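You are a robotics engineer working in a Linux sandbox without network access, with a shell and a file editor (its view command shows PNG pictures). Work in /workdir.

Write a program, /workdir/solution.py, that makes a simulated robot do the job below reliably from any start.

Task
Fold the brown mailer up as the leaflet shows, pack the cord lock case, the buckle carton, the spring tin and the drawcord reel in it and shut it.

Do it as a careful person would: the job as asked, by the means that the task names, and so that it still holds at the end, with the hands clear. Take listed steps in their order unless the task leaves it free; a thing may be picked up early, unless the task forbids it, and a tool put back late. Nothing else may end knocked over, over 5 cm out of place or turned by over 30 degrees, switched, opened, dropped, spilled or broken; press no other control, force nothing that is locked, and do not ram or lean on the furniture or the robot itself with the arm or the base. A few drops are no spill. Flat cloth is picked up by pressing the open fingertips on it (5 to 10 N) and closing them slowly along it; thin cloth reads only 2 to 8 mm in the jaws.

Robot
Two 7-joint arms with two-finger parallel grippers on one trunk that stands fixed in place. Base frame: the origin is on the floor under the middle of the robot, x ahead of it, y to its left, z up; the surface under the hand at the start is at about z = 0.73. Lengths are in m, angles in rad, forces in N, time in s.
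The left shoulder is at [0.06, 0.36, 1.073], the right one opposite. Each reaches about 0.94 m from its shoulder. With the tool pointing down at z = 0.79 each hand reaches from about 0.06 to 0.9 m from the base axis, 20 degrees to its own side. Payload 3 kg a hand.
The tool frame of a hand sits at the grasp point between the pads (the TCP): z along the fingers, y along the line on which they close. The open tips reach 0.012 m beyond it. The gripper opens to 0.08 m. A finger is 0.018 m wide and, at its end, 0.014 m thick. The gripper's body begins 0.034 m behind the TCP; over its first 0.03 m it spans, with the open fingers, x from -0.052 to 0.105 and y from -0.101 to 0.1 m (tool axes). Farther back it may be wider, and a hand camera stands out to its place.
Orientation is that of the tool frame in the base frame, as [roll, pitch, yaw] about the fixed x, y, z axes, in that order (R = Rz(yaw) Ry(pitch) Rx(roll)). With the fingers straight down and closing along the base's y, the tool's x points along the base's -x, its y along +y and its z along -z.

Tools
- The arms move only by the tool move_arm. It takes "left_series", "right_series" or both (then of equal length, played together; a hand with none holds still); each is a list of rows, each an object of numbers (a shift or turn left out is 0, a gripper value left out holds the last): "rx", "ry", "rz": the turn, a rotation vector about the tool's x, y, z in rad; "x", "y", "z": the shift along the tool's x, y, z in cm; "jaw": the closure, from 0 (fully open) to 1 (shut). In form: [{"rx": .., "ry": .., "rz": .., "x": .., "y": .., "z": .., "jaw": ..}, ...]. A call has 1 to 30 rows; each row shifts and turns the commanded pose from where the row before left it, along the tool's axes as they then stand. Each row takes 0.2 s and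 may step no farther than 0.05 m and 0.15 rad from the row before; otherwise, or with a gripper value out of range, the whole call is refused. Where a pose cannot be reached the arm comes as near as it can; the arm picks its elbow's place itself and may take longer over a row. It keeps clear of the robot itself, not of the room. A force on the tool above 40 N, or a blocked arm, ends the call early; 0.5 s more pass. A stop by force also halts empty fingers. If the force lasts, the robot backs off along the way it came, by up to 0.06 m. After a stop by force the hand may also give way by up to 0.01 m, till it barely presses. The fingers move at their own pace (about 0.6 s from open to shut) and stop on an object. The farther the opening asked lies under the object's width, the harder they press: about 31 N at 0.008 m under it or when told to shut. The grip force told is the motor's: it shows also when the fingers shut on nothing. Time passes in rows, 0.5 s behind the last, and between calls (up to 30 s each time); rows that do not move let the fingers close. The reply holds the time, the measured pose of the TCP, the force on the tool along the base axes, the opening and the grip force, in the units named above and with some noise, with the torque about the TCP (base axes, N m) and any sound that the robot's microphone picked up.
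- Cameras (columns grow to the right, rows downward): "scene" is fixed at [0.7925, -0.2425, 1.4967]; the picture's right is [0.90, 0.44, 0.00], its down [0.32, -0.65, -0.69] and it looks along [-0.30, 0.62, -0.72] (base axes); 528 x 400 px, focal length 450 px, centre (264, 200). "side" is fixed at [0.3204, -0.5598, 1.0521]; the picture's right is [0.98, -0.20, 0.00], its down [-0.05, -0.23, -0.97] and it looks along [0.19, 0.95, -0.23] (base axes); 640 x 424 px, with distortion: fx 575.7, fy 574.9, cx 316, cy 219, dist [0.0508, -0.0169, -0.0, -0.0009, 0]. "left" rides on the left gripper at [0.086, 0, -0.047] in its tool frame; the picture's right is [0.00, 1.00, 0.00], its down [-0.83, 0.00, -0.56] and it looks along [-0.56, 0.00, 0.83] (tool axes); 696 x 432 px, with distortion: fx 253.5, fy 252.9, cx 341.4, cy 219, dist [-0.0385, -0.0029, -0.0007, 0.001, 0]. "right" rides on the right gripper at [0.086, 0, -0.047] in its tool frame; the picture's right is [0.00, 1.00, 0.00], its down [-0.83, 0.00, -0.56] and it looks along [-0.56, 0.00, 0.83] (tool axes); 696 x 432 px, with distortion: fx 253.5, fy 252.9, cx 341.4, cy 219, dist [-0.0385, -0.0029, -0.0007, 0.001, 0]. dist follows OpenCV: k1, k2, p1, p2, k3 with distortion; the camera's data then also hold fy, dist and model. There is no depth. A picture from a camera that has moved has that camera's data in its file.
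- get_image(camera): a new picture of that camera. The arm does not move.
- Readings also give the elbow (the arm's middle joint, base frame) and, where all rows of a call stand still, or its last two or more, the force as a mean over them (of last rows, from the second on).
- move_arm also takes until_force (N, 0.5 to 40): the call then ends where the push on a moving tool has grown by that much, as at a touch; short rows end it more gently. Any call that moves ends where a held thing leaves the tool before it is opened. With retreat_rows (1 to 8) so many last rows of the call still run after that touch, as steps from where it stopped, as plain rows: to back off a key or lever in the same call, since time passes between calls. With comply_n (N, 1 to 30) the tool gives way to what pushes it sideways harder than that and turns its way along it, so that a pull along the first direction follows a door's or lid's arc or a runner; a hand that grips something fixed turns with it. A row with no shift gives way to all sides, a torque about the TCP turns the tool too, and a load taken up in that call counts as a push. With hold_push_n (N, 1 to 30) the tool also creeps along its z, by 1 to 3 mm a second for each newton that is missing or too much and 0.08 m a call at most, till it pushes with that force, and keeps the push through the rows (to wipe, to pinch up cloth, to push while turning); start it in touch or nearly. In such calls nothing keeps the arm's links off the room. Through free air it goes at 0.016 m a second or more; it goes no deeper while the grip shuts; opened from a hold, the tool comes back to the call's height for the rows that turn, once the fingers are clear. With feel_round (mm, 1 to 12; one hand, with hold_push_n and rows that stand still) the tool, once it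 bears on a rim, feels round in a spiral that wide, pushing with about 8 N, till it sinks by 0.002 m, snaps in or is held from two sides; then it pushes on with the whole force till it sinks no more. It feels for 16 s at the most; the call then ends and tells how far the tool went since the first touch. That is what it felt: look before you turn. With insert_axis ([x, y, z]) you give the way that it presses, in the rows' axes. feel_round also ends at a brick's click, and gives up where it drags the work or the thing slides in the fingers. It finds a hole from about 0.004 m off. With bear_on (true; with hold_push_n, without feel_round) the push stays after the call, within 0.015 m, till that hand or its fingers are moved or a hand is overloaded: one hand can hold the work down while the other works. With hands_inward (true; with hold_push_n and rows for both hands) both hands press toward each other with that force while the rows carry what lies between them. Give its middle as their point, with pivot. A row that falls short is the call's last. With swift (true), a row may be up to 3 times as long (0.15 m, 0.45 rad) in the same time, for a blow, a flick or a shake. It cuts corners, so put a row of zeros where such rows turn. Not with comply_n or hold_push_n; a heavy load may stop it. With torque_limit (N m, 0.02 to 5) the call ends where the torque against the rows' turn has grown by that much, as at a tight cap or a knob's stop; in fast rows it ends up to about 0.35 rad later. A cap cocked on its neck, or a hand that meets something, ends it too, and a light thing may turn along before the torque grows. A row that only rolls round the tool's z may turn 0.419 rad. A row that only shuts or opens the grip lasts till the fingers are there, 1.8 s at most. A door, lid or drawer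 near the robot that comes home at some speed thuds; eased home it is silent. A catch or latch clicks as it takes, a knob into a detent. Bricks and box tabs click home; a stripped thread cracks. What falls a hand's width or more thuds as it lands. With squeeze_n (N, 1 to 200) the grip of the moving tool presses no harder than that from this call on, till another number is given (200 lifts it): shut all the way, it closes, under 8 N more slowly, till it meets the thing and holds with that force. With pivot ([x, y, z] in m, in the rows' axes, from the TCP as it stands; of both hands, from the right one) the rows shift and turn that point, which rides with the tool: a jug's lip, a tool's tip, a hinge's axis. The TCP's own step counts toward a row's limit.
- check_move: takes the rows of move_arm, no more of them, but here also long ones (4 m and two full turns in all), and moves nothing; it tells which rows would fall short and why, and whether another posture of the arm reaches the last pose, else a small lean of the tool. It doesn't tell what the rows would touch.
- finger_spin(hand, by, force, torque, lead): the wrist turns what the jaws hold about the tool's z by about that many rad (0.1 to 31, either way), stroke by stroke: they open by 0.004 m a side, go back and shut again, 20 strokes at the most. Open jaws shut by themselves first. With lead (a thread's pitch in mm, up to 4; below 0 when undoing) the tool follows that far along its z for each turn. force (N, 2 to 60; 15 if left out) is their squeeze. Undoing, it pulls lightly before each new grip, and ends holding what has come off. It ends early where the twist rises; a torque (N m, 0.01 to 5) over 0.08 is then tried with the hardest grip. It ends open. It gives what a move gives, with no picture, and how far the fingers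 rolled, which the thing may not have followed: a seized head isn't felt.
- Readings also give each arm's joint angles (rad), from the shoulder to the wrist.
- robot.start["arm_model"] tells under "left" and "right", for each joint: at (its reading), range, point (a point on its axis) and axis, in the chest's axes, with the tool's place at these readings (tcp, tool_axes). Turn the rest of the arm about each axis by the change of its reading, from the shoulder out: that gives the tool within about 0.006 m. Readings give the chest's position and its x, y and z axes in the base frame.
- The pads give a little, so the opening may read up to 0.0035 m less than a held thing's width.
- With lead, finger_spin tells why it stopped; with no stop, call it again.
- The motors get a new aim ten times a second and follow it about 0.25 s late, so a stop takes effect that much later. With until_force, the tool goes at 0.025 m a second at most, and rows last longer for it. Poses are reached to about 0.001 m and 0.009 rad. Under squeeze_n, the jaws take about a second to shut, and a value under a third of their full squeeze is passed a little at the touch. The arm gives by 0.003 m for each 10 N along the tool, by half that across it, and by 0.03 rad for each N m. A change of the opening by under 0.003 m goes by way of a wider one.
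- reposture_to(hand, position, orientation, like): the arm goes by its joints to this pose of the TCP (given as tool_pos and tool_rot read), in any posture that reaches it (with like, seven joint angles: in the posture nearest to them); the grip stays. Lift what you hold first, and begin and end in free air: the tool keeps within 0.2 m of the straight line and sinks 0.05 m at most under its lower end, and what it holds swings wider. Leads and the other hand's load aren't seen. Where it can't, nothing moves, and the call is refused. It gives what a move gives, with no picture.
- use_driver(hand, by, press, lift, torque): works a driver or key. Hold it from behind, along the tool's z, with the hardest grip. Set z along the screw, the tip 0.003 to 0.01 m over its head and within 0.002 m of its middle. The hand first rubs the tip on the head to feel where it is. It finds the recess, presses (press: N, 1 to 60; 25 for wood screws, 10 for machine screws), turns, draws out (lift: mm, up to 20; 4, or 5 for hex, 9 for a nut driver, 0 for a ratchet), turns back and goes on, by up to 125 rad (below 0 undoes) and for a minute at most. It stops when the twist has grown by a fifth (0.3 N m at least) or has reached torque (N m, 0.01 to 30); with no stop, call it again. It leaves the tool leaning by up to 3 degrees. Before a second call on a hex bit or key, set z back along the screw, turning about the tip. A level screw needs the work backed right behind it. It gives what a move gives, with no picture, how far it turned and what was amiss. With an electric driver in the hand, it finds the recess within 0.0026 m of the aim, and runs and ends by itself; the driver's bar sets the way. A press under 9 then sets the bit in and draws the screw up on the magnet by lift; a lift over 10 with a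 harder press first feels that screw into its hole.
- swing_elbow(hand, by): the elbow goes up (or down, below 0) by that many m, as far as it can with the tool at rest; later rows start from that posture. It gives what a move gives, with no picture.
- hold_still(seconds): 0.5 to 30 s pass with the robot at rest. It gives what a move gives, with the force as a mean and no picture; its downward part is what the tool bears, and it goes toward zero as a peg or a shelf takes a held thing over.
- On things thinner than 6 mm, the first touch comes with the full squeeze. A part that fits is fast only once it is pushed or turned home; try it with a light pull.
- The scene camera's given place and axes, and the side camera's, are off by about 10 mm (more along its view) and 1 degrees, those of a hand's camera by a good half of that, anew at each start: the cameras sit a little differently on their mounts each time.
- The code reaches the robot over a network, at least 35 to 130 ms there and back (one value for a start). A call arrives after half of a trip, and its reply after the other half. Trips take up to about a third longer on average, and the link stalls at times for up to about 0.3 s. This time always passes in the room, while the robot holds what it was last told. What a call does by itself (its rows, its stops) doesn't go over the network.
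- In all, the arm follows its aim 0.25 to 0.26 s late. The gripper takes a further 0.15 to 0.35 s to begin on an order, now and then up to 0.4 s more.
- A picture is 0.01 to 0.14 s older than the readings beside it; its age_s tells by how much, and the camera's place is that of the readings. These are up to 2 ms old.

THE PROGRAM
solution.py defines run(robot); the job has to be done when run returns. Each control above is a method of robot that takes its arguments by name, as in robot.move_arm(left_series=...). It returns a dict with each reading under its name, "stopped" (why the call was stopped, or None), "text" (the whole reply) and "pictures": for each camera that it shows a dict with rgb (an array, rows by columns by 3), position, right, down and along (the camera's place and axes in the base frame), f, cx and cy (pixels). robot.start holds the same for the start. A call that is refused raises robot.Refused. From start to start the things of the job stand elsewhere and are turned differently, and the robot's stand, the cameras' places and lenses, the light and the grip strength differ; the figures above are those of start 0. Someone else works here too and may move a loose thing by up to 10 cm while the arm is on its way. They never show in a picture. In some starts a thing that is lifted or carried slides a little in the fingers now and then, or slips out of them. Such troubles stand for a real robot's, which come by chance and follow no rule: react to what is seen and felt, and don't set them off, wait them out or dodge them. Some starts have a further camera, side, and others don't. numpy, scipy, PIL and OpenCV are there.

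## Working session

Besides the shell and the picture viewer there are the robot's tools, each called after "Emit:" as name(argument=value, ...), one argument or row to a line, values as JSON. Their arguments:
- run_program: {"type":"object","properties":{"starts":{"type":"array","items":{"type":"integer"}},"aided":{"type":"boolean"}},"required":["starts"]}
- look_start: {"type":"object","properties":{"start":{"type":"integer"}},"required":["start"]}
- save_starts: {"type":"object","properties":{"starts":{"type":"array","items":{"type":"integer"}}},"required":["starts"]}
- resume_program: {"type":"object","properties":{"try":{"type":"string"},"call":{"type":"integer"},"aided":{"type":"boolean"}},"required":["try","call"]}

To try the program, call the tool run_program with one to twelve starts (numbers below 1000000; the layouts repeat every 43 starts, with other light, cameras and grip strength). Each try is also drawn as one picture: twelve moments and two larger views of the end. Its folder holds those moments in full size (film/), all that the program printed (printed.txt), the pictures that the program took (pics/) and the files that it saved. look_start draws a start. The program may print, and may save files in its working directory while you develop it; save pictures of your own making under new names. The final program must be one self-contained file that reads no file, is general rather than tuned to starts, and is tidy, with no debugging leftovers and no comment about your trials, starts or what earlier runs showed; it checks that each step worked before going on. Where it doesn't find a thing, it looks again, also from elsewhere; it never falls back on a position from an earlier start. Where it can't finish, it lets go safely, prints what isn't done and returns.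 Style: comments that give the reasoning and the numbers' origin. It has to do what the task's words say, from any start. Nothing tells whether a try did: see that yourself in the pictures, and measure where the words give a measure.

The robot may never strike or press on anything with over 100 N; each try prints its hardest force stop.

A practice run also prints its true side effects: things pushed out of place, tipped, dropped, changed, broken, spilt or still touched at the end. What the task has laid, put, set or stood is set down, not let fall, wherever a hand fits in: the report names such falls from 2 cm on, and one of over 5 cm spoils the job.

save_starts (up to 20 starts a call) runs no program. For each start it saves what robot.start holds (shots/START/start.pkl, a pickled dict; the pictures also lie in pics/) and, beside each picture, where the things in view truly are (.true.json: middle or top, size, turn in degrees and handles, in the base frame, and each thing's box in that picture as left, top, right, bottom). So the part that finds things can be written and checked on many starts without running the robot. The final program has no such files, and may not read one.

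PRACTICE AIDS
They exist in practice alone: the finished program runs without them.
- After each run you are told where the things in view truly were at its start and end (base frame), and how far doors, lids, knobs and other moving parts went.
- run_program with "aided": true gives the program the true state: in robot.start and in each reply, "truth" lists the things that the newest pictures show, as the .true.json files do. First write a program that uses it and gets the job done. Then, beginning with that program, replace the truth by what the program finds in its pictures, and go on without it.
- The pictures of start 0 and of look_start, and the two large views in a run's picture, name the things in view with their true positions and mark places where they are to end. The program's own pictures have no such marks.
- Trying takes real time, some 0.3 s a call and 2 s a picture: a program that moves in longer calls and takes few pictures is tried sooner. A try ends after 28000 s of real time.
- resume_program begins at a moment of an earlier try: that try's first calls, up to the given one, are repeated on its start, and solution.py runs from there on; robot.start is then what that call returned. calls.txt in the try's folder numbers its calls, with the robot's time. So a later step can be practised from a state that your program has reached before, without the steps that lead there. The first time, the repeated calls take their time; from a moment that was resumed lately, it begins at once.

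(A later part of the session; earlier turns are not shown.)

Emit:
run_program(
  starts=[24,25,28,29,30,31,32,33,34,35,37,38],
  aided=true,
)

```text
start 24: the program ran to its end; ended at 798 s after 405 calls; force stops 1, the hardest at 46 N; side effects: none; picture: runs/064_start24/film.png
truly, at the start (base frame, m): brown mailer middle [0.426, 0.024, 0.731], turned -117.0 degrees; cord lock case middle [0.615, 0.202, 0.741], turned -125.0 degrees; brown mailer inside top [0.43, 0.022, 0.733], turned -117.0 degrees; buckle carton middle [0.636, 0.389, 0.74], turned 24.0 degrees; spring tin middle [0.522, 0.327, 0.74], turned 63.0 degrees; drawcord reel middle [0.554, 0.403, 0.74], turned -36.0 degrees; brown mailer left lid wing middle [0.623, 0.038, 0.731], turned to 0.0 degrees (shut 90.0, open 0.0); brown mailer lid middle [0.575, -0.053, 0.731], turned to -0.0 degrees (shut 90.0, open 0.0); brown mailer back wall middle [0.502, -0.015, 0.731], turned to -0.0 degrees (shut 90.0, open 0.0); brown mailer left back ear middle [0.553, 0.087, 0.731], turned to 0.0 degrees (shut 90.0, open 0.0); brown mailer tuck flap middle [0.646, -0.089, 0.731], turned to -0.0 degrees (shut 90.0, open 0.0); brown mailer left outer wall middle [0.483, 0.133, 0.731], turned to -0.0 degrees (shut 90.0, open 0.0); brown mailer right lid wing middle [0.528, -0.145, 0.731], turned to 0.0 degrees (shut 90.0, open 0.0); brown mailer left wall top middle [0.497, 0.161, 0.731], turned to 0.0 degrees (shut 90.0, open 0.0); brown mailer right back ear middle [0.448, -0.116, 0.731], turned to 0.0 degrees (shut 90.0, open 0.0); mailer leaflet middle [0.833, 0.069, 0.863], turned -92.0 degrees
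truly, at the end (base frame, m): brown mailer middle [0.481, 0.035, 0.731], turned -90.0 degrees; cord lock case middle [0.508, 0.059, 0.744], turned -89.0 degrees; brown mailer inside top [0.485, 0.035, 0.733], turned -90.0 degrees; buckle carton middle [0.459, -0.004, 0.743], turned 89.0 degrees; spring tin middle [0.509, -0.005, 0.743], turned 126.0 degrees; drawcord reel middle [0.456, 0.069, 0.743], turned -7.0 degrees; brown mailer left wall top middle [0.481, 0.125, 0.79], turned to 87.2 degrees (shut 90.0, open 0.0); brown mailer right wall top middle [0.48, -0.055, 0.79], turned to 83.6 degrees (shut 90.0, open 0.0); brown mailer left lid wing middle [0.487, 0.116, 0.767], turned to 93.1 degrees (shut 90.0, open 0.0); brown mailer left outer wall middle [0.481, 0.129, 0.761], turned to 89.5 degrees (shut 90.0, open 0.0); brown mailer right lid wing middle [0.486, -0.046, 0.767], turned to 93.1 degrees (shut 90.0, open 0.0); brown mailer right outer wall middle [0.48, -0.058, 0.761], turned to 89.5 degrees (shut 90.0, open 0.0); brown mailer left inner wall middle [0.481, 0.122, 0.761], turned to 92.0 degrees (shut 90.0, open 0.0); brown mailer left back ear middle [0.515, 0.125, 0.761], turned to 89.4 degrees (shut 90.0, open 0.0); brown mailer right inner wall middle [0.48, -0.051, 0.762], turned to 95.6 degrees (shut 90.0, open 0.0); brown mailer left front ear middle [0.45, 0.125, 0.759], turned to 89.5 degrees (shut 90.0, open 0.0)
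truly, parts that move: brown mailer left lid wing turns from 90 (shut) to 0 (open) degrees: 0 at the start, -1.5 to 172 on the way, 93.1 at the end; brown mailer lid turns from 90 (shut) to 0 (open) degrees: -0 at the start, -0 to 95.7 on the way, 95.7 at the end; brown mailer back wall turns from 90 (shut) to 0 (open) degrees: -0 at the start, -0 to 91.3 on the way, 85.2 at the end; brown mailer left back ear turns from 90 (shut) to 0 (open) degrees: 0 at the start, 0 to 146.1 on the way, 89.4 at the end; brown mailer tuck flap turns from 90 (shut) to 0 (open) degrees: -0 at the start, -2 to 98.7 on the way, 83.2 at the end; brown mailer left outer wall turns from 90 (shut) to 0 (open) degrees: -0 at the start, -0 to 90.4 on the way, 89.5 at the end; brown mailer right lid wing turns from 90 (shut) to 0 (open) degrees: 0 at the start, -0.4 to 172 on the way, 93.1 at the end; brown mailer left wall top turns from 90 (shut) to 0 (open) degrees: 0 at the start, -0.3 to 89.3 on the way, 87.2 at the end
[405] === end t=798 real 1355 lW=93 L=96? B=85? lbe=89 T=83?

start 25: the program ran to its end; ended at 713 s after 359 calls; force stops 1, the hardest at 40 N; side effects: none; picture: runs/064_start25/film.png
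truly, at the start (base frame, m): brown mailer middle [0.576, 0.192, 0.731], turned -145.0 degrees; cord lock case middle [0.604, 0.434, 0.741], turned 59.0 degrees; brown mailer inside top [0.579, 0.189, 0.733], turned -145.0 degrees; buckle carton middle [0.492, 0.437, 0.74], turned -101.0 degrees; spring tin middle [0.669, 0.526, 0.74], turned -33.0 degrees; drawcord reel middle [0.418, 0.452, 0.74], turned 98.0 degrees; brown mailer right back ear middle [0.529, 0.059, 0.731], turned to 0.0 degrees (shut 90.0, open 0.0); brown mailer right wall top middle [0.449, 0.104, 0.731], turned to 0.0 degrees (shut 90.0, open 0.0); brown mailer right outer wall middle [0.475, 0.123, 0.731], turned to -0.0 degrees (shut 90.0, open 0.0); brown mailer right inner wall middle [0.423, 0.086, 0.731], turned to 0.0 degrees (shut 90.0, open 0.0); brown mailer right lid wing middle [0.587, -0.005, 0.731], turned to 0.0 degrees (shut 90.0, open 0.0); brown mailer right front ear middle [0.435, 0.196, 0.731], turned to -0.0 degrees (shut 90.0, open 0.0); brown mailer back wall middle [0.624, 0.122, 0.731], turned to -0.0 degrees (shut 90.0, open 0.0); brown mailer lid middle [0.671, 0.054, 0.731], turned to -0.0 degrees (shut 90.0, open 0.0); brown mailer front wall middle [0.529, 0.262, 0.731], turned to 0.0 degrees (shut 90.0, open 0.0); liner ring middle [0.525, -0.165, 0.75], turned -90.0 degrees
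truly, at the end (base frame, m): brown mailer middle [0.477, 0.139, 0.731], turned -88.0 degrees; cord lock case middle [0.505, 0.163, 0.744], turned 92.0 degrees; brown mailer inside top [0.481, 0.139, 0.733], turned -88.0 degrees; buckle carton middle [0.456, 0.1, 0.743], turned -88.0 degrees; spring tin middle [0.505, 0.097, 0.743], turned -56.0 degrees; drawcord reel middle [0.453, 0.172, 0.743], turned -170.0 degrees; brown mailer left wall top middle [0.474, 0.229, 0.79], turned to 86.9 degrees (shut 90.0, open 0.0); brown mailer right wall top middle [0.48, 0.049, 0.79], turned to 85.3 degrees (shut 90.0, open 0.0); brown mailer left lid wing middle [0.477, 0.22, 0.768], turned to 94.0 degrees (shut 90.0, open 0.0); brown mailer left outer wall middle [0.474, 0.233, 0.761], turned to 89.5 degrees (shut 90.0, open 0.0); brown mailer left inner wall middle [0.474, 0.226, 0.761], turned to 92.4 degrees (shut 90.0, open 0.0); brown mailer left back ear middle [0.506, 0.23, 0.76], turned to 89.5 degrees (shut 90.0, open 0.0); brown mailer right lid wing middle [0.483, 0.059, 0.768], turned to 93.0 degrees (shut 90.0, open 0.0); brown mailer left front ear middle [0.442, 0.228, 0.76], turned to 89.5 degrees (shut 90.0, open 0.0); brown mailer right outer wall middle [0.48, 0.046, 0.761], turned to 89.5 degrees (shut 90.0, open 0.0); brown mailer right inner wall middle [0.48, 0.053, 0.762], turned to 93.9 degrees (shut 90.0, open 0.0)
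truly, parts that move: brown mailer right back ear turns from 90 (shut) to 0 (open) degrees: 0 at the start, 0 to 144.9 on the way, 89.5 at the end; brown mailer right wall top turns from 90 (shut) to 0 (open) degrees: 0 at the start, -0.5 to 96.8 on the way, 85.3 at the end; brown mailer right outer wall turns from 90 (shut) to 0 (open) degrees: -0 at the start, -0 to 91.2 on the way, 89.5 at the end; brown mailer right inner wall turns from 90 (shut) to 0 (open) degrees: 0 at the start, 0 to 101.8 on the way, 93.9 at the end; brown mailer right lid wing turns from 90 (shut) to 0 (open) degrees: 0 at the start, -1.5 to 172 on the way, 93 at the end; brown mailer right front ear turns from 90 (shut) to 0 (open) degrees: -0 at the start, -0 to 92.8 on the way, 89.5 at the end; brown mailer back wall turns from 90 (shut) to 0 (open) degrees: -0 at the start, -0 to 91.3 on the way, 88.3 at the end; brown mailer lid turns from 90 (shut) to 0 (open) degrees: -0 at the start, -0.9 to 92.4 on the way, 92.4 at the end
[359] === end t=713 real 1233 rbe=90? rP=85 rO=90 rI=94 rW=9

start 28: the program ran to its end; ended at 709 s after 349 calls; force stops 0; side effects: none; picture: runs/064_start28/film.png
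truly, at the start (base frame, m): brown mailer middle [0.497, 0.129, 0.731], turned -98.0 degrees; cord lock case middle [0.805, 0.358, 0.741], turned -27.0 degrees; brown mailer inside top [0.501, 0.129, 0.733], turned -98.0 degrees; buckle carton middle [0.703, 0.344, 0.74], turned 112.0 degrees; spring tin middle [0.662, 0.425, 0.74], turned 115.0 degrees; drawcord reel middle [0.606, 0.29, 0.74], turned -55.0 degrees; brown mailer right lid wing middle [0.65, 0.005, 0.731], turned to 0.0 degrees (shut 90.0, open 0.0); brown mailer right back ear middle [0.565, 0.005, 0.731], turned to 0.0 degrees (shut 90.0, open 0.0); brown mailer right wall top middle [0.477, -0.024, 0.731], turned to 0.0 degrees (shut 90.0, open 0.0); brown mailer right outer wall middle [0.481, 0.008, 0.731], turned to -0.0 degrees (shut 90.0, open 0.0); brown mailer right inner wall middle [0.472, -0.056, 0.731], turned to 0.0 degrees (shut 90.0, open 0.0); brown mailer lid middle [0.663, 0.107, 0.731], turned to -0.0 degrees (shut 90.0, open 0.0); brown mailer back wall middle [0.581, 0.118, 0.731], turned to -0.0 degrees (shut 90.0, open 0.0); brown mailer tuck flap middle [0.742, 0.096, 0.731], turned to -0.0 degrees (shut 90.0, open 0.0); brown mailer right front ear middle [0.4, 0.027, 0.731], turned to -0.0 degrees (shut 90.0, open 0.0); liner ring middle [0.525, -0.265, 0.75], turned -90.0 degrees
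truly, at the end (base frame, m): brown mailer middle [0.483, 0.032, 0.731], turned -91.0 degrees; cord lock case middle [0.512, 0.054, 0.744], turned -91.0 degrees; brown mailer inside top [0.487, 0.032, 0.733], turned -91.0 degrees; buckle carton middle [0.461, -0.006, 0.743], turned 89.0 degrees; spring tin middle [0.509, -0.012, 0.743], turned 153.0 degrees; drawcord reel middle [0.46, 0.066, 0.743], turned -57.0 degrees; brown mailer left wall top middle [0.485, 0.122, 0.79], turned to 88.2 degrees (shut 90.0, open 0.0); brown mailer right wall top middle [0.481, -0.058, 0.79], turned to 83.5 degrees (shut 90.0, open 0.0); brown mailer left lid wing middle [0.491, 0.111, 0.768], turned to 96.1 degrees (shut 90.0, open 0.0); brown mailer right lid wing middle [0.487, -0.049, 0.767], turned to 93.6 degrees (shut 90.0, open 0.0); brown mailer left outer wall middle [0.485, 0.125, 0.761], turned to 89.5 degrees (shut 90.0, open 0.0); brown mailer right outer wall middle [0.481, -0.062, 0.761], turned to 89.5 degrees (shut 90.0, open 0.0); brown mailer left inner wall middle [0.485, 0.118, 0.761], turned to 91.1 degrees (shut 90.0, open 0.0); brown mailer right inner wall middle [0.481, -0.055, 0.762], turned to 95.7 degrees (shut 90.0, open 0.0); brown mailer right back ear middle [0.514, -0.059, 0.761], turned to 89.4 degrees (shut 90.0, open 0.0); brown mailer left front ear middle [0.454, 0.123, 0.759], turned to 89.5 degrees (shut 90.0, open 0.0)
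truly, parts that move: brown mailer right lid wing turns from 90 (shut) to 0 (open) degrees: 0 at the start, -0.8 to 172 on the way, 93.6 at the end; brown mailer right back ear turns from 90 (shut) to 0 (open) degrees: 0 at the start, -0.1 to 144.2 on the way, 89.4 at the end; brown mailer right wall top turns from 90 (shut) to 0 (open) degrees: 0 at the start, -0.5 to 97.7 on the way, 83.5 at the end; brown mailer right outer wall turns from 90 (shut) to 0 (open) degrees: -0 at the start, -0 to 93.3 on the way, 89.5 at the end; brown mailer right inner wall turns from 90 (shut) to 0 (open) degrees: 0 at the start, 0 to 107.4 on the way, 95.7 at the end; brown mailer lid turns from 90 (shut) to 0 (open) degrees: -0 at the start, -0.9 to 95.6 on the way, 95.6 at the end; brown mailer back wall turns from 90 (shut) to 0 (open) degrees: -0 at the start, -0 to 91.3 on the way, 85.1 at the end; brown mailer tuck flap turns from 90 (shut) to 0 (open) degrees: -0 at the start, -2.7 to 97.6 on the way, 83.3 at the end
[349] === end t=709 real 1235 rW=94 rbe=89 rP=84 rO=90 rI=96

start 29: the program ran to its end; ended at 590 s after 280 calls; force stops 7, the hardest at 47 N; side effects: none; picture: runs/064_start29/film.png
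truly, at the start (base frame, m): brown mailer middle [0.566, 0.079, 0.731], turned -153.0 degrees; cord lock case middle [0.705, 0.359, 0.741], turned 50.0 degrees; brown mailer inside top [0.568, 0.076, 0.733], turned -153.0 degrees; buckle carton middle [0.577, 0.421, 0.74], turned -59.0 degrees; spring tin middle [0.496, 0.293, 0.74], turned 66.0 degrees; drawcord reel middle [0.411, 0.261, 0.74], turned -17.0 degrees; brown mailer right back ear middle [0.503, -0.047, 0.731], turned to 0.0 degrees (shut 90.0, open 0.0); brown mailer right outer wall middle [0.457, 0.023, 0.731], turned to -0.0 degrees (shut 90.0, open 0.0); brown mailer right wall top middle [0.429, 0.008, 0.731], turned to 0.0 degrees (shut 90.0, open 0.0); brown mailer right inner wall middle [0.4, -0.007, 0.731], turned to 0.0 degrees (shut 90.0, open 0.0); brown mailer right lid wing middle [0.552, -0.118, 0.731], turned to 0.0 degrees (shut 90.0, open 0.0); brown mailer back wall middle [0.605, 0.004, 0.731], turned to -0.0 degrees (shut 90.0, open 0.0); brown mailer right front ear middle [0.426, 0.1, 0.731], turned to -0.0 degrees (shut 90.0, open 0.0); brown mailer lid middle [0.643, -0.069, 0.731], turned to -0.0 degrees (shut 90.0, open 0.0); liner ring middle [0.525, -0.265, 0.75], turned -90.0 degrees; brown mailer front wall middle [0.527, 0.154, 0.731], turned to 0.0 degrees (shut 90.0, open 0.0)
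truly, at the end (base frame, m): brown mailer middle [0.493, 0.03, 0.731], turned -90.0 degrees; cord lock case middle [0.705, 0.359, 0.741], turned 50.0 degrees; brown mailer inside top [0.497, 0.03, 0.733], turned -90.0 degrees; buckle carton middle [0.577, 0.421, 0.74], turned -59.0 degrees; spring tin middle [0.482, 0.352, 0.74], turned 21.0 degrees; drawcord reel middle [0.407, 0.429, 0.74], turned -47.0 degrees; brown mailer right inner wall middle [0.493, -0.086, 0.805], turned to 69.0 degrees (shut 90.0, open 0.0); brown mailer right front ear middle [0.446, -0.069, 0.766], turned to 67.5 degrees (shut 90.0, open 0.0); brown mailer right wall top middle [0.493, -0.102, 0.779], turned to 7.2 degrees (shut 90.0, open 0.0); brown mailer right outer wall middle [0.493, -0.082, 0.754], turned to 50.5 degrees (shut 90.0, open 0.0); brown mailer right back ear middle [0.532, -0.065, 0.764], turned to 75.7 degrees (shut 90.0, open 0.0); brown mailer right lid wing middle [0.573, -0.073, 0.842], turned to 0.9 degrees (shut 90.0, open 0.0); brown mailer front wall middle [0.425, 0.03, 0.757], turned to 64.2 degrees (shut 90.0, open 0.0); brown mailer lid middle [0.573, 0.031, 0.841], turned to 2.2 degrees (shut 90.0, open 0.0); brown mailer back wall middle [0.555, 0.031, 0.76], turned to 76.4 degrees (shut 90.0, open 0.0); brown mailer tuck flap middle [0.588, 0.031, 0.918], turned to 0.7 degrees (shut 90.0, open 0.0)
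truly, parts that move: brown mailer right back ear turns from 90 (shut) to 0 (open) degrees: 0 at the start, 0 to 138 on the way, 75.7 at the end; brown mailer right outer wall turns from 90 (shut) to 0 (open) degrees: -0 at the start, -0 to 93 on the way, 50.5 at the end; brown mailer right wall top turns from 90 (shut) to 0 (open) degrees: 0 at the start, -16.6 to 90.4 on the way, 7.2 at the end; brown mailer right inner wall turns from 90 (shut) to 0 (open) degrees: 0 at the start, 0 to 123.6 on the way, 69 at the end; brown mailer right lid wing turns from 90 (shut) to 0 (open) degrees: 0 at the start, -0.6 to 1.1 on the way, 0.9 at the end; brown mailer back wall turns from 90 (shut) to 0 (open) degrees: -0 at the start, -0.1 to 89.9 on the way, 76.4 at the end; brown mailer right front ear turns from 90 (shut) to 0 (open) degrees: -0 at the start, -0.2 to 96.4 on the way, 67.5 at the end; brown mailer lid turns from 90 (shut) to 0 (open) degrees: -0 at the start, -0 to 10.5 on the way, 2.2 at the end
[280] === end t=590 real 1081 rbe=76 rO=50 rP=7 rI=69 B=76 r

start 30: the program ran to its end; ended at 601 s after 299 calls; force stops 13, the hardest at 59 N; side effects: none; picture: runs/064_start30/film.png
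truly, at the start (base frame, m): brown mailer middle [0.456, 0.084, 0.731], turned -53.0 degrees; cord lock case middle [0.478, 0.472, 0.741], turned 26.0 degrees; brown mailer inside top [0.459, 0.086, 0.733], turned -53.0 degrees; buckle carton middle [0.676, 0.452, 0.74], turned -149.0 degrees; spring tin middle [0.458, 0.327, 0.74], turned -102.0 degrees; drawcord reel middle [0.588, 0.461, 0.74], turned 84.0 degrees; brown mailer back wall middle [0.524, 0.134, 0.731], turned to -0.0 degrees (shut 90.0, open 0.0); brown mailer front wall middle [0.388, 0.034, 0.731], turned to 0.0 degrees (shut 90.0, open 0.0); brown mailer right outer wall middle [0.529, -0.015, 0.731], turned to -0.0 degrees (shut 90.0, open 0.0); brown mailer right back ear middle [0.591, 0.041, 0.731], turned to 0.0 degrees (shut 90.0, open 0.0); brown mailer right wall top middle [0.548, -0.041, 0.731], turned to 0.0 degrees (shut 90.0, open 0.0); brown mailer right front ear middle [0.457, -0.058, 0.731], turned to -0.0 degrees (shut 90.0, open 0.0); brown mailer left outer wall middle [0.383, 0.182, 0.731], turned to -0.0 degrees (shut 90.0, open 0.0); brown mailer left back ear middle [0.455, 0.225, 0.731], turned to 0.0 degrees (shut 90.0, open 0.0); brown mailer lid middle [0.59, 0.183, 0.731], turned to -0.0 degrees (shut 90.0, open 0.0); brown mailer left front ear middle [0.321, 0.126, 0.731], turned to -0.0 degrees (shut 90.0, open 0.0)
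truly, at the end (base frame, m): brown mailer middle [0.471, 0.076, 0.731], turned -90.0 degrees; cord lock case middle [0.478, 0.472, 0.741], turned 26.0 degrees; brown mailer inside top [0.475, 0.076, 0.733], turned -90.0 degrees; buckle carton middle [0.676, 0.452, 0.74], turned -149.0 degrees; spring tin middle [0.449, 0.333, 0.74], turned -106.0 degrees; drawcord reel middle [0.588, 0.461, 0.74], turned 84.0 degrees; brown mailer tuck flap middle [0.548, 0.076, 0.921], turned to 0.7 degrees (shut 90.0, open 0.0); brown mailer right lid wing middle [0.539, -0.027, 0.844], turned to 1.0 degrees (shut 90.0, open 0.0); brown mailer lid middle [0.539, 0.076, 0.843], turned to -0.0 degrees (shut 90.0, open 0.0); brown mailer right wall top middle [0.471, -0.014, 0.79], turned to 84.5 degrees (shut 90.0, open 0.0); brown mailer left lid wing middle [0.539, 0.179, 0.844], turned to -0.3 degrees (shut 90.0, open 0.0); brown mailer right inner wall middle [0.471, -0.011, 0.762], turned to 94.8 degrees (shut 90.0, open 0.0); brown mailer right outer wall middle [0.471, -0.018, 0.761], turned to 89.5 degrees (shut 90.0, open 0.0); brown mailer front wall middle [0.414, 0.076, 0.76], turned to 87.9 degrees (shut 90.0, open 0.0); brown mailer right back ear middle [0.506, -0.014, 0.762], turned to 89.4 degrees (shut 90.0, open 0.0); brown mailer left inner wall middle [0.47, 0.259, 0.757], turned to -0.1 degrees (shut 90.0, open 0.0)
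truly, parts that move: brown mailer back wall turns from 90 (shut) to 0 (open) degrees: -0 at the start, -0 to 83.5 on the way, 83.5 at the end; brown mailer front wall turns from 90 (shut) to 0 (open) degrees: 0 at the start, 0 to 124.1 on the way, 87.9 at the end; brown mailer right outer wall turns from 90 (shut) to 0 (open) degrees: -0 at the start, -0.3 to 93.1 on the way, 89.5 at the end; brown mailer right back ear turns from 90 (shut) to 0 (open) degrees: 0 at the start, -0.1 to 144.6 on the way, 89.4 at the end; brown mailer right wall top turns from 90 (shut) to 0 (open) degrees: 0 at the start, -0.5 to 98.2 on the way, 84.5 at the end; brown mailer right front ear turns from 90 (shut) to 0 (open) degrees: -0 at the start, -0 to 96.7 on the way, 89.5 at the end; brown mailer left outer wall turns from 90 (shut) to 0 (open) degrees: -0 at the start, -0 to 87.5 on the way, 14.6 at the end; brown mailer left back ear turns from 90 (shut) to 0 (open) degrees: 0 at the start, -0.2 to 148.6 on the way, 75.4 at the end
[299] === end t=601 real 1138 B=84? F=88 rO=90 rbe=89 rP=84

start 31: the program ran to its end; ended at 774 s after 376 calls; force stops 1, the hardest at 40 N; side effects: none; picture: runs/064_start31/film.png
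truly, at the start (base frame, m): brown mailer middle [0.478, 0.167, 0.731], turned -109.0 degrees; cord lock case middle [0.567, 0.458, 0.741], turned 35.0 degrees; brown mailer inside top [0.482, 0.165, 0.733], turned -109.0 degrees; buckle carton middle [0.443, 0.402, 0.74], turned -32.0 degrees; spring tin middle [0.836, 0.487, 0.74], turned -15.0 degrees; drawcord reel middle [0.682, 0.458, 0.74], turned -93.0 degrees; brown mailer right lid wing middle [0.603, 0.014, 0.731], turned to 0.0 degrees (shut 90.0, open 0.0); brown mailer lid middle [0.637, 0.112, 0.731], turned to -0.0 degrees (shut 90.0, open 0.0); brown mailer right back ear middle [0.519, 0.031, 0.731], turned to 0.0 degrees (shut 90.0, open 0.0); brown mailer tuck flap middle [0.711, 0.086, 0.731], turned to -0.0 degrees (shut 90.0, open 0.0); brown mailer back wall middle [0.558, 0.139, 0.731], turned to -0.0 degrees (shut 90.0, open 0.0); brown mailer right outer wall middle [0.438, 0.051, 0.731], turned to -0.0 degrees (shut 90.0, open 0.0); brown mailer left lid wing middle [0.671, 0.209, 0.731], turned to 0.0 degrees (shut 90.0, open 0.0); brown mailer right wall top middle [0.427, 0.021, 0.731], turned to 0.0 degrees (shut 90.0, open 0.0); brown mailer right inner wall middle [0.417, -0.009, 0.731], turned to 0.0 degrees (shut 90.0, open 0.0); brown mailer left front ear middle [0.437, 0.302, 0.731], turned to -0.0 degrees (shut 90.0, open 0.0)
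truly, at the end (base frame, m): brown mailer middle [0.478, 0.085, 0.731], turned -90.0 degrees; cord lock case middle [0.507, 0.107, 0.744], turned 90.0 degrees; brown mailer inside top [0.482, 0.085, 0.733], turned -90.0 degrees; buckle carton middle [0.456, 0.046, 0.743], turned -90.0 degrees; spring tin middle [0.506, 0.041, 0.743], turned -24.0 degrees; drawcord reel middle [0.454, 0.119, 0.743], turned -93.0 degrees; brown mailer left wall top middle [0.477, 0.175, 0.79], turned to 87.4 degrees (shut 90.0, open 0.0); brown mailer right wall top middle [0.478, -0.005, 0.79], turned to 83.6 degrees (shut 90.0, open 0.0); brown mailer left lid wing middle [0.484, 0.165, 0.767], turned to 95.9 degrees (shut 90.0, open 0.0); brown mailer left outer wall middle [0.477, 0.179, 0.761], turned to 89.5 degrees (shut 90.0, open 0.0); brown mailer left inner wall middle [0.477, 0.172, 0.761], turned to 91.9 degrees (shut 90.0, open 0.0); brown mailer left back ear middle [0.511, 0.175, 0.761], turned to 89.4 degrees (shut 90.0, open 0.0); brown mailer right lid wing middle [0.484, 0.005, 0.767], turned to 95.0 degrees (shut 90.0, open 0.0); brown mailer right outer wall middle [0.478, -0.008, 0.761], turned to 89.5 degrees (shut 90.0, open 0.0); brown mailer left front ear middle [0.446, 0.175, 0.76], turned to 89.5 degrees (shut 90.0, open 0.0); brown mailer right inner wall middle [0.478, -0.001, 0.762], turned to 95.7 degrees (shut 90.0, open 0.0)
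truly, parts that move: brown mailer right lid wing turns from 90 (shut) to 0 (open) degrees: 0 at the start, -1.4 to 172 on the way, 95 at the end; brown mailer lid turns from 90 (shut) to 0 (open) degrees: -0 at the start, -0 to 96.3 on the way, 96.3 at the end; brown mailer right back ear turns from 90 (shut) to 0 (open) degrees: 0 at the start, 0 to 146.1 on the way, 89.5 at the end; brown mailer tuck flap turns from 90 (shut) to 0 (open) degrees: -0 at the start, -2.7 to 95 on the way, 82.5 at the end; brown mailer back wall turns from 90 (shut) to 0 (open) degrees: -0 at the start, -0.1 to 91.3 on the way, 84.9 at the end; brown mailer right outer wall turns from 90 (shut) to 0 (open) degrees: -0 at the start, -0 to 92.7 on the way, 89.5 at the end; brown mailer left lid wing turns from 90 (shut) to 0 (open) degrees: 0 at the start, -0.4 to 172 on the way, 95.9 at the end; brown mailer right wall top turns from 90 (shut) to 0 (open) degrees: 0 at the start, -0.4 to 98 on the way, 83.6 at the end
[376] === end t=773 real 1323 rW=95 L=96? rbe=90? T=82? B=85

start 32: the program ran to its end; ended at 219 s after 114 calls; force stops 0; side effects: none; picture: runs/064_start32/film.png
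truly, at the start (base frame, m): brown mailer middle [0.492, 0.031, 0.731], turned -87.0 degrees; cord lock case middle [0.503, 0.357, 0.741], turned 1.0 degrees; brown mailer inside top [0.496, 0.031, 0.733], turned -87.0 degrees; buckle carton middle [0.627, 0.461, 0.74], turned 169.0 degrees; spring tin middle [0.719, 0.369, 0.74], turned -40.0 degrees; drawcord reel middle [0.644, 0.325, 0.74], turned 139.0 degrees; brown mailer back wall middle [0.577, 0.035, 0.731], turned to -0.0 degrees (shut 90.0, open 0.0); brown mailer right back ear middle [0.581, -0.079, 0.731], turned to 0.0 degrees (shut 90.0, open 0.0); brown mailer right outer wall middle [0.498, -0.091, 0.731], turned to -0.0 degrees (shut 90.0, open 0.0); brown mailer lid middle [0.66, 0.039, 0.731], turned to -0.0 degrees (shut 90.0, open 0.0); brown mailer right lid wing middle [0.665, -0.064, 0.731], turned to 0.0 degrees (shut 90.0, open 0.0); brown mailer right wall top middle [0.499, -0.123, 0.731], turned to 0.0 degrees (shut 90.0, open 0.0); brown mailer right inner wall middle [0.501, -0.155, 0.731], turned to 0.0 degrees (shut 90.0, open 0.0); brown mailer front wall middle [0.408, 0.027, 0.731], turned to 0.0 degrees (shut 90.0, open 0.0); brown mailer right front ear middle [0.414, -0.087, 0.731], turned to -0.0 degrees (shut 90.0, open 0.0); brown mailer left back ear middle [0.57, 0.149, 0.731], turned to 0.0 degrees (shut 90.0, open 0.0)
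truly, at the end (base frame, m): brown mailer middle [0.427, 0.024, 0.747], turned -92.0 degrees; cord lock case middle [0.503, 0.357, 0.741], turned 1.0 degrees; brown mailer inside top [0.432, 0.024, 0.747], turned -92.0 degrees; buckle carton middle [0.627, 0.461, 0.74], turned 169.0 degrees; spring tin middle [0.719, 0.369, 0.74], turned -40.0 degrees; drawcord reel middle [0.644, 0.325, 0.74], turned 139.0 degrees; brown mailer right front ear middle [0.366, -0.088, 0.789], turned to -0.0 degrees (shut 90.0, open 0.0); brown mailer right inner wall middle [0.42, -0.163, 0.747], turned to 0.3 degrees (shut 90.0, open 0.0); brown mailer right wall top middle [0.421, -0.131, 0.747], turned to -0.3 degrees (shut 90.0, open 0.0); brown mailer right outer wall middle [0.422, -0.099, 0.747], turned to 0.0 degrees (shut 90.0, open 0.0); brown mailer right back ear middle [0.504, -0.094, 0.732], turned to 0.0 degrees (shut 90.0, open 0.0); liner ring middle [0.525, -0.265, 0.75], turned -90.0 degrees; brown mailer front wall middle [0.371, 0.026, 0.79], turned to 67.8 degrees (shut 90.0, open 0.0); brown mailer right lid wing middle [0.589, -0.086, 0.733], turned to 0.1 degrees (shut 90.0, open 0.0); rotor nut middle [0.445, -0.365, 0.741], turned -90.0 degrees; brown mailer left front ear middle [0.376, 0.14, 0.789], turned to 0.0 degrees (shut 90.0, open 0.0)
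truly, parts that move: brown mailer back wall turns from 90 (shut) to 0 (open) degrees: -0 at the start, -0 to 20.2 on the way, 15.4 at the end; brown mailer right back ear turns from 90 (shut) to 0 (open) degrees: 0 at the start, 0 to 0 on the way, 0 at the end; brown mailer right outer wall turns from 90 (shut) to 0 (open) degrees: -0 at the start, -0 to 0.6 on the way, 0 at the end; brown mailer lid turns from 90 (shut) to 0 (open) degrees: -0 at the start, -0 to 7.7 on the way, 7.7 at the end; brown mailer right lid wing turns from 90 (shut) to 0 (open) degrees: 0 at the start, 0 to 0.1 on the way, 0.1 at the end; brown mailer right wall top turns from 90 (shut) to 0 (open) degrees: 0 at the start, -0.3 to 0 on the way, -0.3 at the end; brown mailer right inner wall turns from 90 (shut) to 0 (open) degrees: 0 at the start, 0 to 0.4 on the way, 0.3 at the end; brown mailer front wall turns from 90 (shut) to 0 (open) degrees: 0 at the start, 0 to 124 on the way, 67.8 at the end
[114] === end t=218 real 351 B=15? L=8? F=68 M(1,2,17) y1 t1

start 33: the program ran to its end; ended at 840 s after 411 calls; force stops 1, the hardest at 40 N; side effects: none; picture: runs/064_start33/film.png
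truly, at the start (base frame, m): brown mailer middle [0.571, 0.129, 0.731], turned -99.0 degrees; cord lock case middle [0.45, 0.462, 0.741], turned 117.0 degrees; brown mailer inside top [0.575, 0.128, 0.733], turned -99.0 degrees; buckle carton middle [0.74, 0.52, 0.74], turned -62.0 degrees; spring tin middle [0.596, 0.581, 0.74], turned -74.0 degrees; drawcord reel middle [0.556, 0.419, 0.74], turned -71.0 degrees; brown mailer right front ear middle [0.471, 0.028, 0.731], turned to -0.0 degrees (shut 90.0, open 0.0); brown mailer front wall middle [0.488, 0.141, 0.731], turned to 0.0 degrees (shut 90.0, open 0.0); brown mailer right outer wall middle [0.552, 0.007, 0.731], turned to -0.0 degrees (shut 90.0, open 0.0); brown mailer right wall top middle [0.548, -0.025, 0.731], turned to 0.0 degrees (shut 90.0, open 0.0); brown mailer right inner wall middle [0.543, -0.056, 0.731], turned to 0.0 degrees (shut 90.0, open 0.0); brown mailer left inner wall middle [0.599, 0.313, 0.731], turned to 0.0 degrees (shut 90.0, open 0.0); liner ring middle [0.525, -0.165, 0.75], turned -90.0 degrees; brown mailer left front ear middle [0.506, 0.254, 0.731], turned to -0.0 degrees (shut 90.0, open 0.0); brown mailer right back ear middle [0.636, 0.003, 0.731], turned to 0.0 degrees (shut 90.0, open 0.0); brown mailer left wall top middle [0.594, 0.282, 0.731], turned to 0.0 degrees (shut 90.0, open 0.0)
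truly, at the end (base frame, m): brown mailer middle [0.476, 0.134, 0.731], turned -87.0 degrees; cord lock case middle [0.504, 0.158, 0.744], turned 93.0 degrees; brown mailer inside top [0.48, 0.134, 0.733], turned -87.0 degrees; buckle carton middle [0.454, 0.092, 0.743], turned 93.0 degrees; spring tin middle [0.506, 0.091, 0.743], turned -35.0 degrees; drawcord reel middle [0.45, 0.165, 0.743], turned 121.0 degrees; brown mailer left wall top middle [0.472, 0.224, 0.79], turned to 86.9 degrees (shut 90.0, open 0.0); brown mailer right wall top middle [0.481, 0.043, 0.79], turned to 85.0 degrees (shut 90.0, open 0.0); brown mailer left lid wing middle [0.479, 0.214, 0.767], turned to 93.6 degrees (shut 90.0, open 0.0); brown mailer left outer wall middle [0.472, 0.227, 0.761], turned to 89.5 degrees (shut 90.0, open 0.0); brown mailer left back ear middle [0.506, 0.225, 0.761], turned to 89.4 degrees (shut 90.0, open 0.0); brown mailer right lid wing middle [0.487, 0.054, 0.767], turned to 94.9 degrees (shut 90.0, open 0.0); brown mailer right outer wall middle [0.481, 0.04, 0.761], turned to 89.5 degrees (shut 90.0, open 0.0); brown mailer left inner wall middle [0.472, 0.22, 0.761], turned to 92.3 degrees (shut 90.0, open 0.0); brown mailer right inner wall middle [0.48, 0.047, 0.762], turned to 94.3 degrees (shut 90.0, open 0.0); brown mailer right back ear middle [0.514, 0.045, 0.761], turned to 89.4 degrees (shut 90.0, open 0.0)
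truly, parts that move: brown mailer right front ear turns from 90 (shut) to 0 (open) degrees: -0 at the start, -0 to 95 on the way, 89.5 at the end; brown mailer front wall turns from 90 (shut) to 0 (open) degrees: 0 at the start, 0 to 124 on the way, 89.7 at the end; brown mailer right outer wall turns from 90 (shut) to 0 (open) degrees: -0 at the start, -0 to 92.4 on the way, 89.5 at the end; brown mailer right wall top turns from 90 (shut) to 0 (open) degrees: 0 at the start, -0.4 to 97.1 on the way, 85 at the end; brown mailer right inner wall turns from 90 (shut) to 0 (open) degrees: 0 at the start, 0 to 109.4 on the way, 94.3 at the end; brown mailer left inner wall turns from 90 (shut) to 0 (open) degrees: 0 at the start, 0 to 109.8 on the way, 92.3 at the end; brown mailer left front ear turns from 90 (shut) to 0 (open) degrees: -0 at the start, -0.2 to 90 on the way, 89.5 at the end; brown mailer right back ear turns from 90 (shut) to 0 (open) degrees: 0 at the start, 0 to 147.2 on the way, 89.4 at the end
[411] === end t=840 real 1442 rfe=90? F=90? rO=90 rP=85 rI=9

start 34: the program ran to its end; ended at 772 s after 377 calls; force stops 1, the hardest at 40 N; side effects: none; picture: runs/064_start34/film.png
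truly, at the start (base frame, m): brown mailer middle [0.552, 0.15, 0.731], turned -81.0 degrees; cord lock case middle [0.715, 0.408, 0.741], turned 179.0 degrees; brown mailer inside top [0.556, 0.151, 0.733], turned -81.0 degrees; buckle carton middle [0.834, 0.501, 0.74], turned 147.0 degrees; spring tin middle [0.464, 0.41, 0.74], turned 83.0 degrees; drawcord reel middle [0.63, 0.496, 0.74], turned -167.0 degrees; brown mailer right outer wall middle [0.57, 0.029, 0.731], turned to -0.0 degrees (shut 90.0, open 0.0); brown mailer right front ear middle [0.487, 0.025, 0.731], turned to -0.0 degrees (shut 90.0, open 0.0); brown mailer front wall middle [0.469, 0.138, 0.731], turned to 0.0 degrees (shut 90.0, open 0.0); brown mailer right wall top middle [0.575, -0.003, 0.731], turned to 0.0 degrees (shut 90.0, open 0.0); brown mailer right back ear middle [0.651, 0.05, 0.731], turned to 0.0 degrees (shut 90.0, open 0.0); brown mailer right inner wall middle [0.579, -0.034, 0.731], turned to 0.0 degrees (shut 90.0, open 0.0); brown mailer back wall middle [0.636, 0.163, 0.731], turned to -0.0 degrees (shut 90.0, open 0.0); brown mailer left front ear middle [0.453, 0.251, 0.731], turned to -0.0 degrees (shut 90.0, open 0.0); brown mailer left outer wall middle [0.534, 0.272, 0.731], turned to -0.0 degrees (shut 90.0, open 0.0); brown mailer right lid wing middle [0.734, 0.073, 0.731], turned to 0.0 degrees (shut 90.0, open 0.0)
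truly, at the end (base frame, m): brown mailer middle [0.527, 0.083, 0.731], turned -90.0 degrees; cord lock case middle [0.557, 0.105, 0.744], turned 90.0 degrees; brown mailer inside top [0.531, 0.083, 0.733], turned -90.0 degrees; buckle carton middle [0.505, 0.042, 0.743], turned 90.0 degrees; spring tin middle [0.554, 0.039, 0.743], turned 30.0 degrees; drawcord reel middle [0.501, 0.116, 0.743], turned -103.0 degrees; brown mailer left wall top middle [0.526, 0.173, 0.79], turned to 87.2 degrees (shut 90.0, open 0.0); brown mailer right wall top middle [0.528, -0.007, 0.789], turned to 93.3 degrees (shut 90.0, open 0.0); brown mailer left lid wing middle [0.532, 0.164, 0.767], turned to 92.7 degrees (shut 90.0, open 0.0); brown mailer left outer wall middle [0.526, 0.176, 0.761], turned to 89.5 degrees (shut 90.0, open 0.0); brown mailer right lid wing middle [0.533, 0.002, 0.767], turned to 93.8 degrees (shut 90.0, open 0.0); brown mailer right outer wall middle [0.528, -0.011, 0.761], turned to 89.5 degrees (shut 90.0, open 0.0); brown mailer left inner wall middle [0.526, 0.169, 0.761], turned to 92.1 degrees (shut 90.0, open 0.0); brown mailer left back ear middle [0.56, 0.173, 0.761], turned to 89.4 degrees (shut 90.0, open 0.0); brown mailer right inner wall middle [0.528, -0.004, 0.761], turned to 86.0 degrees (shut 90.0, open 0.0); brown mailer right back ear middle [0.561, -0.007, 0.761], turned to 89.4 degrees (shut 90.0, open 0.0)
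truly, parts that move: brown mailer right outer wall turns from 90 (shut) to 0 (open) degrees: -0 at the start, -0 to 93.7 on the way, 89.5 at the end; brown mailer right front ear turns from 90 (shut) to 0 (open) degrees: -0 at the start, -0.3 to 97.9 on the way, 89.5 at the end; brown mailer front wall turns from 90 (shut) to 0 (open) degrees: 0 at the start, 0 to 124.1 on the way, 89.2 at the end; brown mailer right wall top turns from 90 (shut) to 0 (open) degrees: 0 at the start, -0.5 to 95.7 on the way, 93.3 at the end; brown mailer right back ear turns from 90 (shut) to 0 (open) degrees: 0 at the start, 0 to 147.7 on the way, 89.4 at the end; brown mailer right inner wall turns from 90 (shut) to 0 (open) degrees: 0 at the start, 0 to 109.2 on the way, 86 at the end; brown mailer back wall turns from 90 (shut) to 0 (open) degrees: -0 at the start, -1.3 to 91.3 on the way, 85.4 at the end; brown mailer left front ear turns from 90 (shut) to 0 (open) degrees: -0 at the start, -0 to 90 on the way, 89.5 at the end
[377] === end t=772 real 1285 rO=90 rfe=90? F=89? rP=93 rbe=

start 35: the program ran to its end; ended at 912 s after 455 calls; force stops 1, the hardest at 42 N; side effects: none; picture: runs/064_start35/film.png
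truly, at the start (base frame, m): brown mailer middle [0.527, 0.053, 0.731], turned -159.0 degrees; cord lock case middle [0.5, 0.227, 0.741], turned -84.0 degrees; brown mailer inside top [0.528, 0.049, 0.733], turned -159.0 degrees; buckle carton middle [0.573, 0.252, 0.74], turned -70.0 degrees; spring tin middle [0.682, 0.376, 0.74], turned -75.0 degrees; drawcord reel middle [0.66, 0.48, 0.74], turned -85.0 degrees; brown mailer back wall middle [0.557, -0.026, 0.731], turned to -0.0 degrees (shut 90.0, open 0.0); brown mailer right back ear middle [0.45, -0.066, 0.731], turned to 0.0 degrees (shut 90.0, open 0.0); brown mailer lid middle [0.587, -0.103, 0.731], turned to -0.0 degrees (shut 90.0, open 0.0); brown mailer right outer wall middle [0.412, 0.009, 0.731], turned to -0.0 degrees (shut 90.0, open 0.0); brown mailer left back ear middle [0.663, 0.016, 0.731], turned to 0.0 degrees (shut 90.0, open 0.0); brown mailer right lid wing middle [0.491, -0.141, 0.731], turned to 0.0 degrees (shut 90.0, open 0.0); brown mailer front wall middle [0.496, 0.132, 0.731], turned to 0.0 degrees (shut 90.0, open 0.0); brown mailer left outer wall middle [0.641, 0.097, 0.731], turned to -0.0 degrees (shut 90.0, open 0.0); brown mailer right wall top middle [0.382, -0.003, 0.731], turned to 0.0 degrees (shut 90.0, open 0.0); brown mailer left lid wing middle [0.683, -0.067, 0.731], turned to 0.0 degrees (shut 90.0, open 0.0)
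truly, at the end (base frame, m): brown mailer middle [0.483, 0.038, 0.731], turned -90.0 degrees; cord lock case middle [0.512, 0.06, 0.744], turned -90.0 degrees; brown mailer inside top [0.487, 0.038, 0.733], turned -90.0 degrees; buckle carton middle [0.467, 0.0, 0.743], turned 90.0 degrees; spring tin middle [0.51, -0.003, 0.743], turned 19.0 degrees; drawcord reel middle [0.46, 0.072, 0.743], turned -175.0 degrees; brown mailer left wall top middle [0.483, 0.128, 0.79], turned to 87.4 degrees (shut 90.0, open 0.0); brown mailer right wall top middle [0.483, -0.052, 0.789], turned to 93.3 degrees (shut 90.0, open 0.0); brown mailer left lid wing middle [0.488, 0.119, 0.767], turned to 93.3 degrees (shut 90.0, open 0.0); brown mailer left outer wall middle [0.483, 0.131, 0.761], turned to 89.5 degrees (shut 90.0, open 0.0); brown mailer right lid wing middle [0.488, -0.043, 0.767], turned to 94.1 degrees (shut 90.0, open 0.0); brown mailer left inner wall middle [0.483, 0.124, 0.761], turned to 91.9 degrees (shut 90.0, open 0.0); brown mailer right outer wall middle [0.483, -0.056, 0.761], turned to 89.5 degrees (shut 90.0, open 0.0); brown mailer left back ear middle [0.515, 0.128, 0.761], turned to 89.4 degrees (shut 90.0, open 0.0); brown mailer left front ear middle [0.451, 0.128, 0.759], turned to 89.5 degrees (shut 90.0, open 0.0); brown mailer right inner wall middle [0.483, -0.049, 0.761], turned to 86.0 degrees (shut 90.0, open 0.0)
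truly, parts that move: brown mailer back wall turns from 90 (shut) to 0 (open) degrees: -0 at the start, -0.1 to 91.3 on the way, 86.5 at the end; brown mailer right back ear turns from 90 (shut) to 0 (open) degrees: 0 at the start, 0 to 137.2 on the way, 89.5 at the end; brown mailer lid turns from 90 (shut) to 0 (open) degrees: -0 at the start, -2.2 to 95 on the way, 95 at the end; brown mailer right outer wall turns from 90 (shut) to 0 (open) degrees: -0 at the start, -0.2 to 92.1 on the way, 89.5 at the end; brown mailer left back ear turns from 90 (shut) to 0 (open) degrees: 0 at the start, 0 to 144.4 on the way, 89.4 at the end; brown mailer right lid wing turns from 90 (shut) to 0 (open) degrees: 0 at the start, 0 to 172 on the way, 94.1 at the end; brown mailer front wall turns from 90 (shut) to 0 (open) degrees: 0 at the start, 0 to 125 on the way, 89.4 at the end; brown mailer left outer wall turns from 90 (shut) to 0 (open) degrees: -0 at the start, -0 to 90.4 on the way, 89.5 at the end
[455] === end t=912 real 1521 B=86? rbe=90? L=95? rO=90 lbe=

start 37: the program ran to its end; ended at 714 s after 355 calls; force stops 2, the hardest at 40 N; side effects: none; picture: runs/064_start37/film.png
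truly, at the start (base frame, m): brown mailer middle [0.55, 0.13, 0.731], turned -69.0 degrees; cord lock case middle [0.598, 0.534, 0.741], turned -162.0 degrees; brown mailer inside top [0.554, 0.131, 0.733], turned -69.0 degrees; buckle carton middle [0.697, 0.503, 0.74], turned 7.0 degrees; spring tin middle [0.605, 0.403, 0.74], turned -105.0 degrees; drawcord reel middle [0.473, 0.512, 0.74], turned 123.0 degrees; brown mailer front wall middle [0.472, 0.099, 0.731], turned to 0.0 degrees (shut 90.0, open 0.0); brown mailer right front ear middle [0.514, -0.007, 0.731], turned to -0.0 degrees (shut 90.0, open 0.0); brown mailer right outer wall middle [0.595, 0.016, 0.731], turned to -0.0 degrees (shut 90.0, open 0.0); brown mailer left inner wall middle [0.482, 0.304, 0.731], turned to 0.0 degrees (shut 90.0, open 0.0); brown mailer right wall top middle [0.607, -0.014, 0.731], turned to 0.0 degrees (shut 90.0, open 0.0); brown mailer left front ear middle [0.431, 0.206, 0.731], turned to -0.0 degrees (shut 90.0, open 0.0); brown mailer right inner wall middle [0.618, -0.044, 0.731], turned to 0.0 degrees (shut 90.0, open 0.0); brown mailer left wall top middle [0.493, 0.274, 0.731], turned to 0.0 degrees (shut 90.0, open 0.0); brown mailer back wall middle [0.629, 0.161, 0.731], turned to -0.0 degrees (shut 90.0, open 0.0); brown mailer right back ear middle [0.669, 0.054, 0.731], turned to 0.0 degrees (shut 90.0, open 0.0)
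truly, at the end (base frame, m): brown mailer middle [0.481, 0.133, 0.731], turned -90.0 degrees; cord lock case middle [0.51, 0.155, 0.744], turned 90.0 degrees; brown mailer inside top [0.485, 0.133, 0.733], turned -90.0 degrees; buckle carton middle [0.459, 0.093, 0.743], turned 90.0 degrees; spring tin middle [0.509, 0.09, 0.743], turned -74.0 degrees; drawcord reel middle [0.457, 0.167, 0.743], turned 123.0 degrees; brown mailer left wall top middle [0.48, 0.224, 0.79], turned to 89.8 degrees (shut 90.0, open 0.0); brown mailer right wall top middle [0.481, 0.043, 0.789], turned to 92.9 degrees (shut 90.0, open 0.0); brown mailer left lid wing middle [0.483, 0.214, 0.768], turned to 92.9 degrees (shut 90.0, open 0.0); brown mailer right lid wing middle [0.483, 0.054, 0.768], turned to 97.3 degrees (shut 90.0, open 0.0); brown mailer left outer wall middle [0.48, 0.227, 0.761], turned to 89.5 degrees (shut 90.0, open 0.0); brown mailer right outer wall middle [0.481, 0.04, 0.761], turned to 89.5 degrees (shut 90.0, open 0.0); brown mailer left inner wall middle [0.48, 0.22, 0.761], turned to 89.5 degrees (shut 90.0, open 0.0); brown mailer left back ear middle [0.512, 0.224, 0.76], turned to 89.5 degrees (shut 90.0, open 0.0); brown mailer left front ear middle [0.449, 0.223, 0.76], turned to 89.5 degrees (shut 90.0, open 0.0); brown mailer right inner wall middle [0.481, 0.047, 0.761], turned to 86.4 degrees (shut 90.0, open 0.0)
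truly, parts that move: brown mailer front wall turns from 90 (shut) to 0 (open) degrees: 0 at the start, 0 to 124.7 on the way, 88.8 at the end; brown mailer right front ear turns from 90 (shut) to 0 (open) degrees: -0 at the start, -0.3 to 97.5 on the way, 89.5 at the end; brown mailer right outer wall turns from 90 (shut) to 0 (open) degrees: -0 at the start, -0.6 to 93.4 on the way, 89.5 at the end; brown mailer left inner wall turns from 90 (shut) to 0 (open) degrees: 0 at the start, 0 to 104 on the way, 89.5 at the end; brown mailer right wall top turns from 90 (shut) to 0 (open) degrees: 0 at the start, -0.4 to 96.2 on the way, 92.9 at the end; brown mailer left front ear turns from 90 (shut) to 0 (open) degrees: -0 at the start, -0 to 90 on the way, 89.5 at the end; brown mailer right inner wall turns from 90 (shut) to 0 (open) degrees: 0 at the start, 0 to 110.8 on the way, 86.4 at the end; brown mailer left wall top turns from 90 (shut) to 0 (open) degrees: 0 at the start, 0 to 91.6 on the way, 89.8 at the end
[355] === end t=714 real 1290 F=89? rfe=90? rO=90 lI=90 rP=9

start 38: the program ran to its end; ended at 784 s after 377 calls; force stops 2, the hardest at 40 N; side effects: none; picture: runs/064_start38/film.png
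truly, at the start (base frame, m): brown mailer middle [0.539, 0.151, 0.731], turned 162.0 degrees; cord lock case middle [0.525, 0.417, 0.741], turned 23.0 degrees; brown mailer inside top [0.538, 0.148, 0.733], turned 162.0 degrees; buckle carton middle [0.518, 0.508, 0.74], turned -37.0 degrees; spring tin middle [0.635, 0.416, 0.74], turned 22.0 degrees; drawcord reel middle [0.628, 0.304, 0.74], turned 55.0 degrees; brown mailer lid middle [0.486, -0.007, 0.731], turned to -0.0 degrees (shut 90.0, open 0.0); brown mailer back wall middle [0.513, 0.071, 0.731], turned to -0.0 degrees (shut 90.0, open 0.0); brown mailer tuck flap middle [0.461, -0.083, 0.731], turned to -0.0 degrees (shut 90.0, open 0.0); brown mailer right lid wing middle [0.388, 0.025, 0.731], turned to 0.0 degrees (shut 90.0, open 0.0); brown mailer left lid wing middle [0.584, -0.041, 0.731], turned to 0.0 degrees (shut 90.0, open 0.0); brown mailer right back ear middle [0.405, 0.109, 0.731], turned to 0.0 degrees (shut 90.0, open 0.0); brown mailer left back ear middle [0.621, 0.036, 0.731], turned to 0.0 degrees (shut 90.0, open 0.0); brown mailer right outer wall middle [0.423, 0.19, 0.731], turned to -0.0 degrees (shut 90.0, open 0.0); brown mailer left outer wall middle [0.656, 0.112, 0.731], turned to -0.0 degrees (shut 90.0, open 0.0); liner ring middle [0.525, -0.215, 0.75], turned -90.0 degrees
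truly, at the end (base frame, m): brown mailer middle [0.486, 0.093, 0.732], turned -89.0 degrees; cord lock case middle [0.513, 0.118, 0.744], turned 92.0 degrees; brown mailer inside top [0.49, 0.093, 0.733], turned -89.0 degrees; buckle carton middle [0.464, 0.051, 0.743], turned -88.0 degrees; spring tin middle [0.515, 0.049, 0.743], turned 53.0 degrees; drawcord reel middle [0.458, 0.125, 0.744], turned 86.0 degrees; brown mailer left wall top middle [0.483, 0.183, 0.789], turned to 95.0 degrees (shut 90.0, open 0.0); brown mailer right wall top middle [0.488, 0.003, 0.79], turned to 84.7 degrees (shut 90.0, open 0.0); brown mailer left lid wing middle [0.488, 0.173, 0.767], turned to 94.1 degrees (shut 90.0, open 0.0); brown mailer left outer wall middle [0.483, 0.186, 0.761], turned to 89.5 degrees (shut 90.0, open 0.0); brown mailer left inner wall middle [0.483, 0.18, 0.76], turned to 85.2 degrees (shut 90.0, open 0.0); brown mailer left back ear middle [0.516, 0.184, 0.76], turned to 89.5 degrees (shut 90.0, open 0.0); brown mailer left front ear middle [0.452, 0.182, 0.76], turned to 89.5 degrees (shut 90.0, open 0.0); brown mailer right lid wing middle [0.492, 0.013, 0.767], turned to 94.8 degrees (shut 90.0, open 0.0); brown mailer right outer wall middle [0.488, -0.001, 0.761], turned to 89.5 degrees (shut 90.0, open 0.0); brown mailer right inner wall middle [0.488, 0.006, 0.762], turned to 94.5 degrees (shut 90.0, open 0.0)
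truly, parts that move: brown mailer lid turns from 90 (shut) to 0 (open) degrees: -0 at the start, -1.9 to 94.2 on the way, 94.2 at the end; brown mailer back wall turns from 90 (shut) to 0 (open) degrees: -0 at the start, -0 to 91.3 on the way, 87.1 at the end; brown mailer tuck flap turns from 90 (shut) to 0 (open) degrees: -0 at the start, -2.9 to 103 on the way, 84.9 at the end; brown mailer right lid wing turns from 90 (shut) to 0 (open) degrees: 0 at the start, -1.5 to 172 on the way, 94.8 at the end; brown mailer left lid wing turns from 90 (shut) to 0 (open) degrees: 0 at the start, -2.1 to 172 on the way, 94.1 at the end; brown mailer right back ear turns from 90 (shut) to 0 (open) degrees: 0 at the start, 0 to 143.3 on the way, 89.5 at the end; brown mailer left back ear turns from 90 (shut) to 0 (open) degrees: 0 at the start, -0.1 to 146.1 on the way, 89.5 at the end; brown mailer right outer wall turns from 90 (shut) to 0 (open) degrees: -0 at the start, -0 to 92.6 on the way, 89.5 at the end
[377] === end t=784 real 1308 L=94? B=87? T=85? rW=95 lW=94
```

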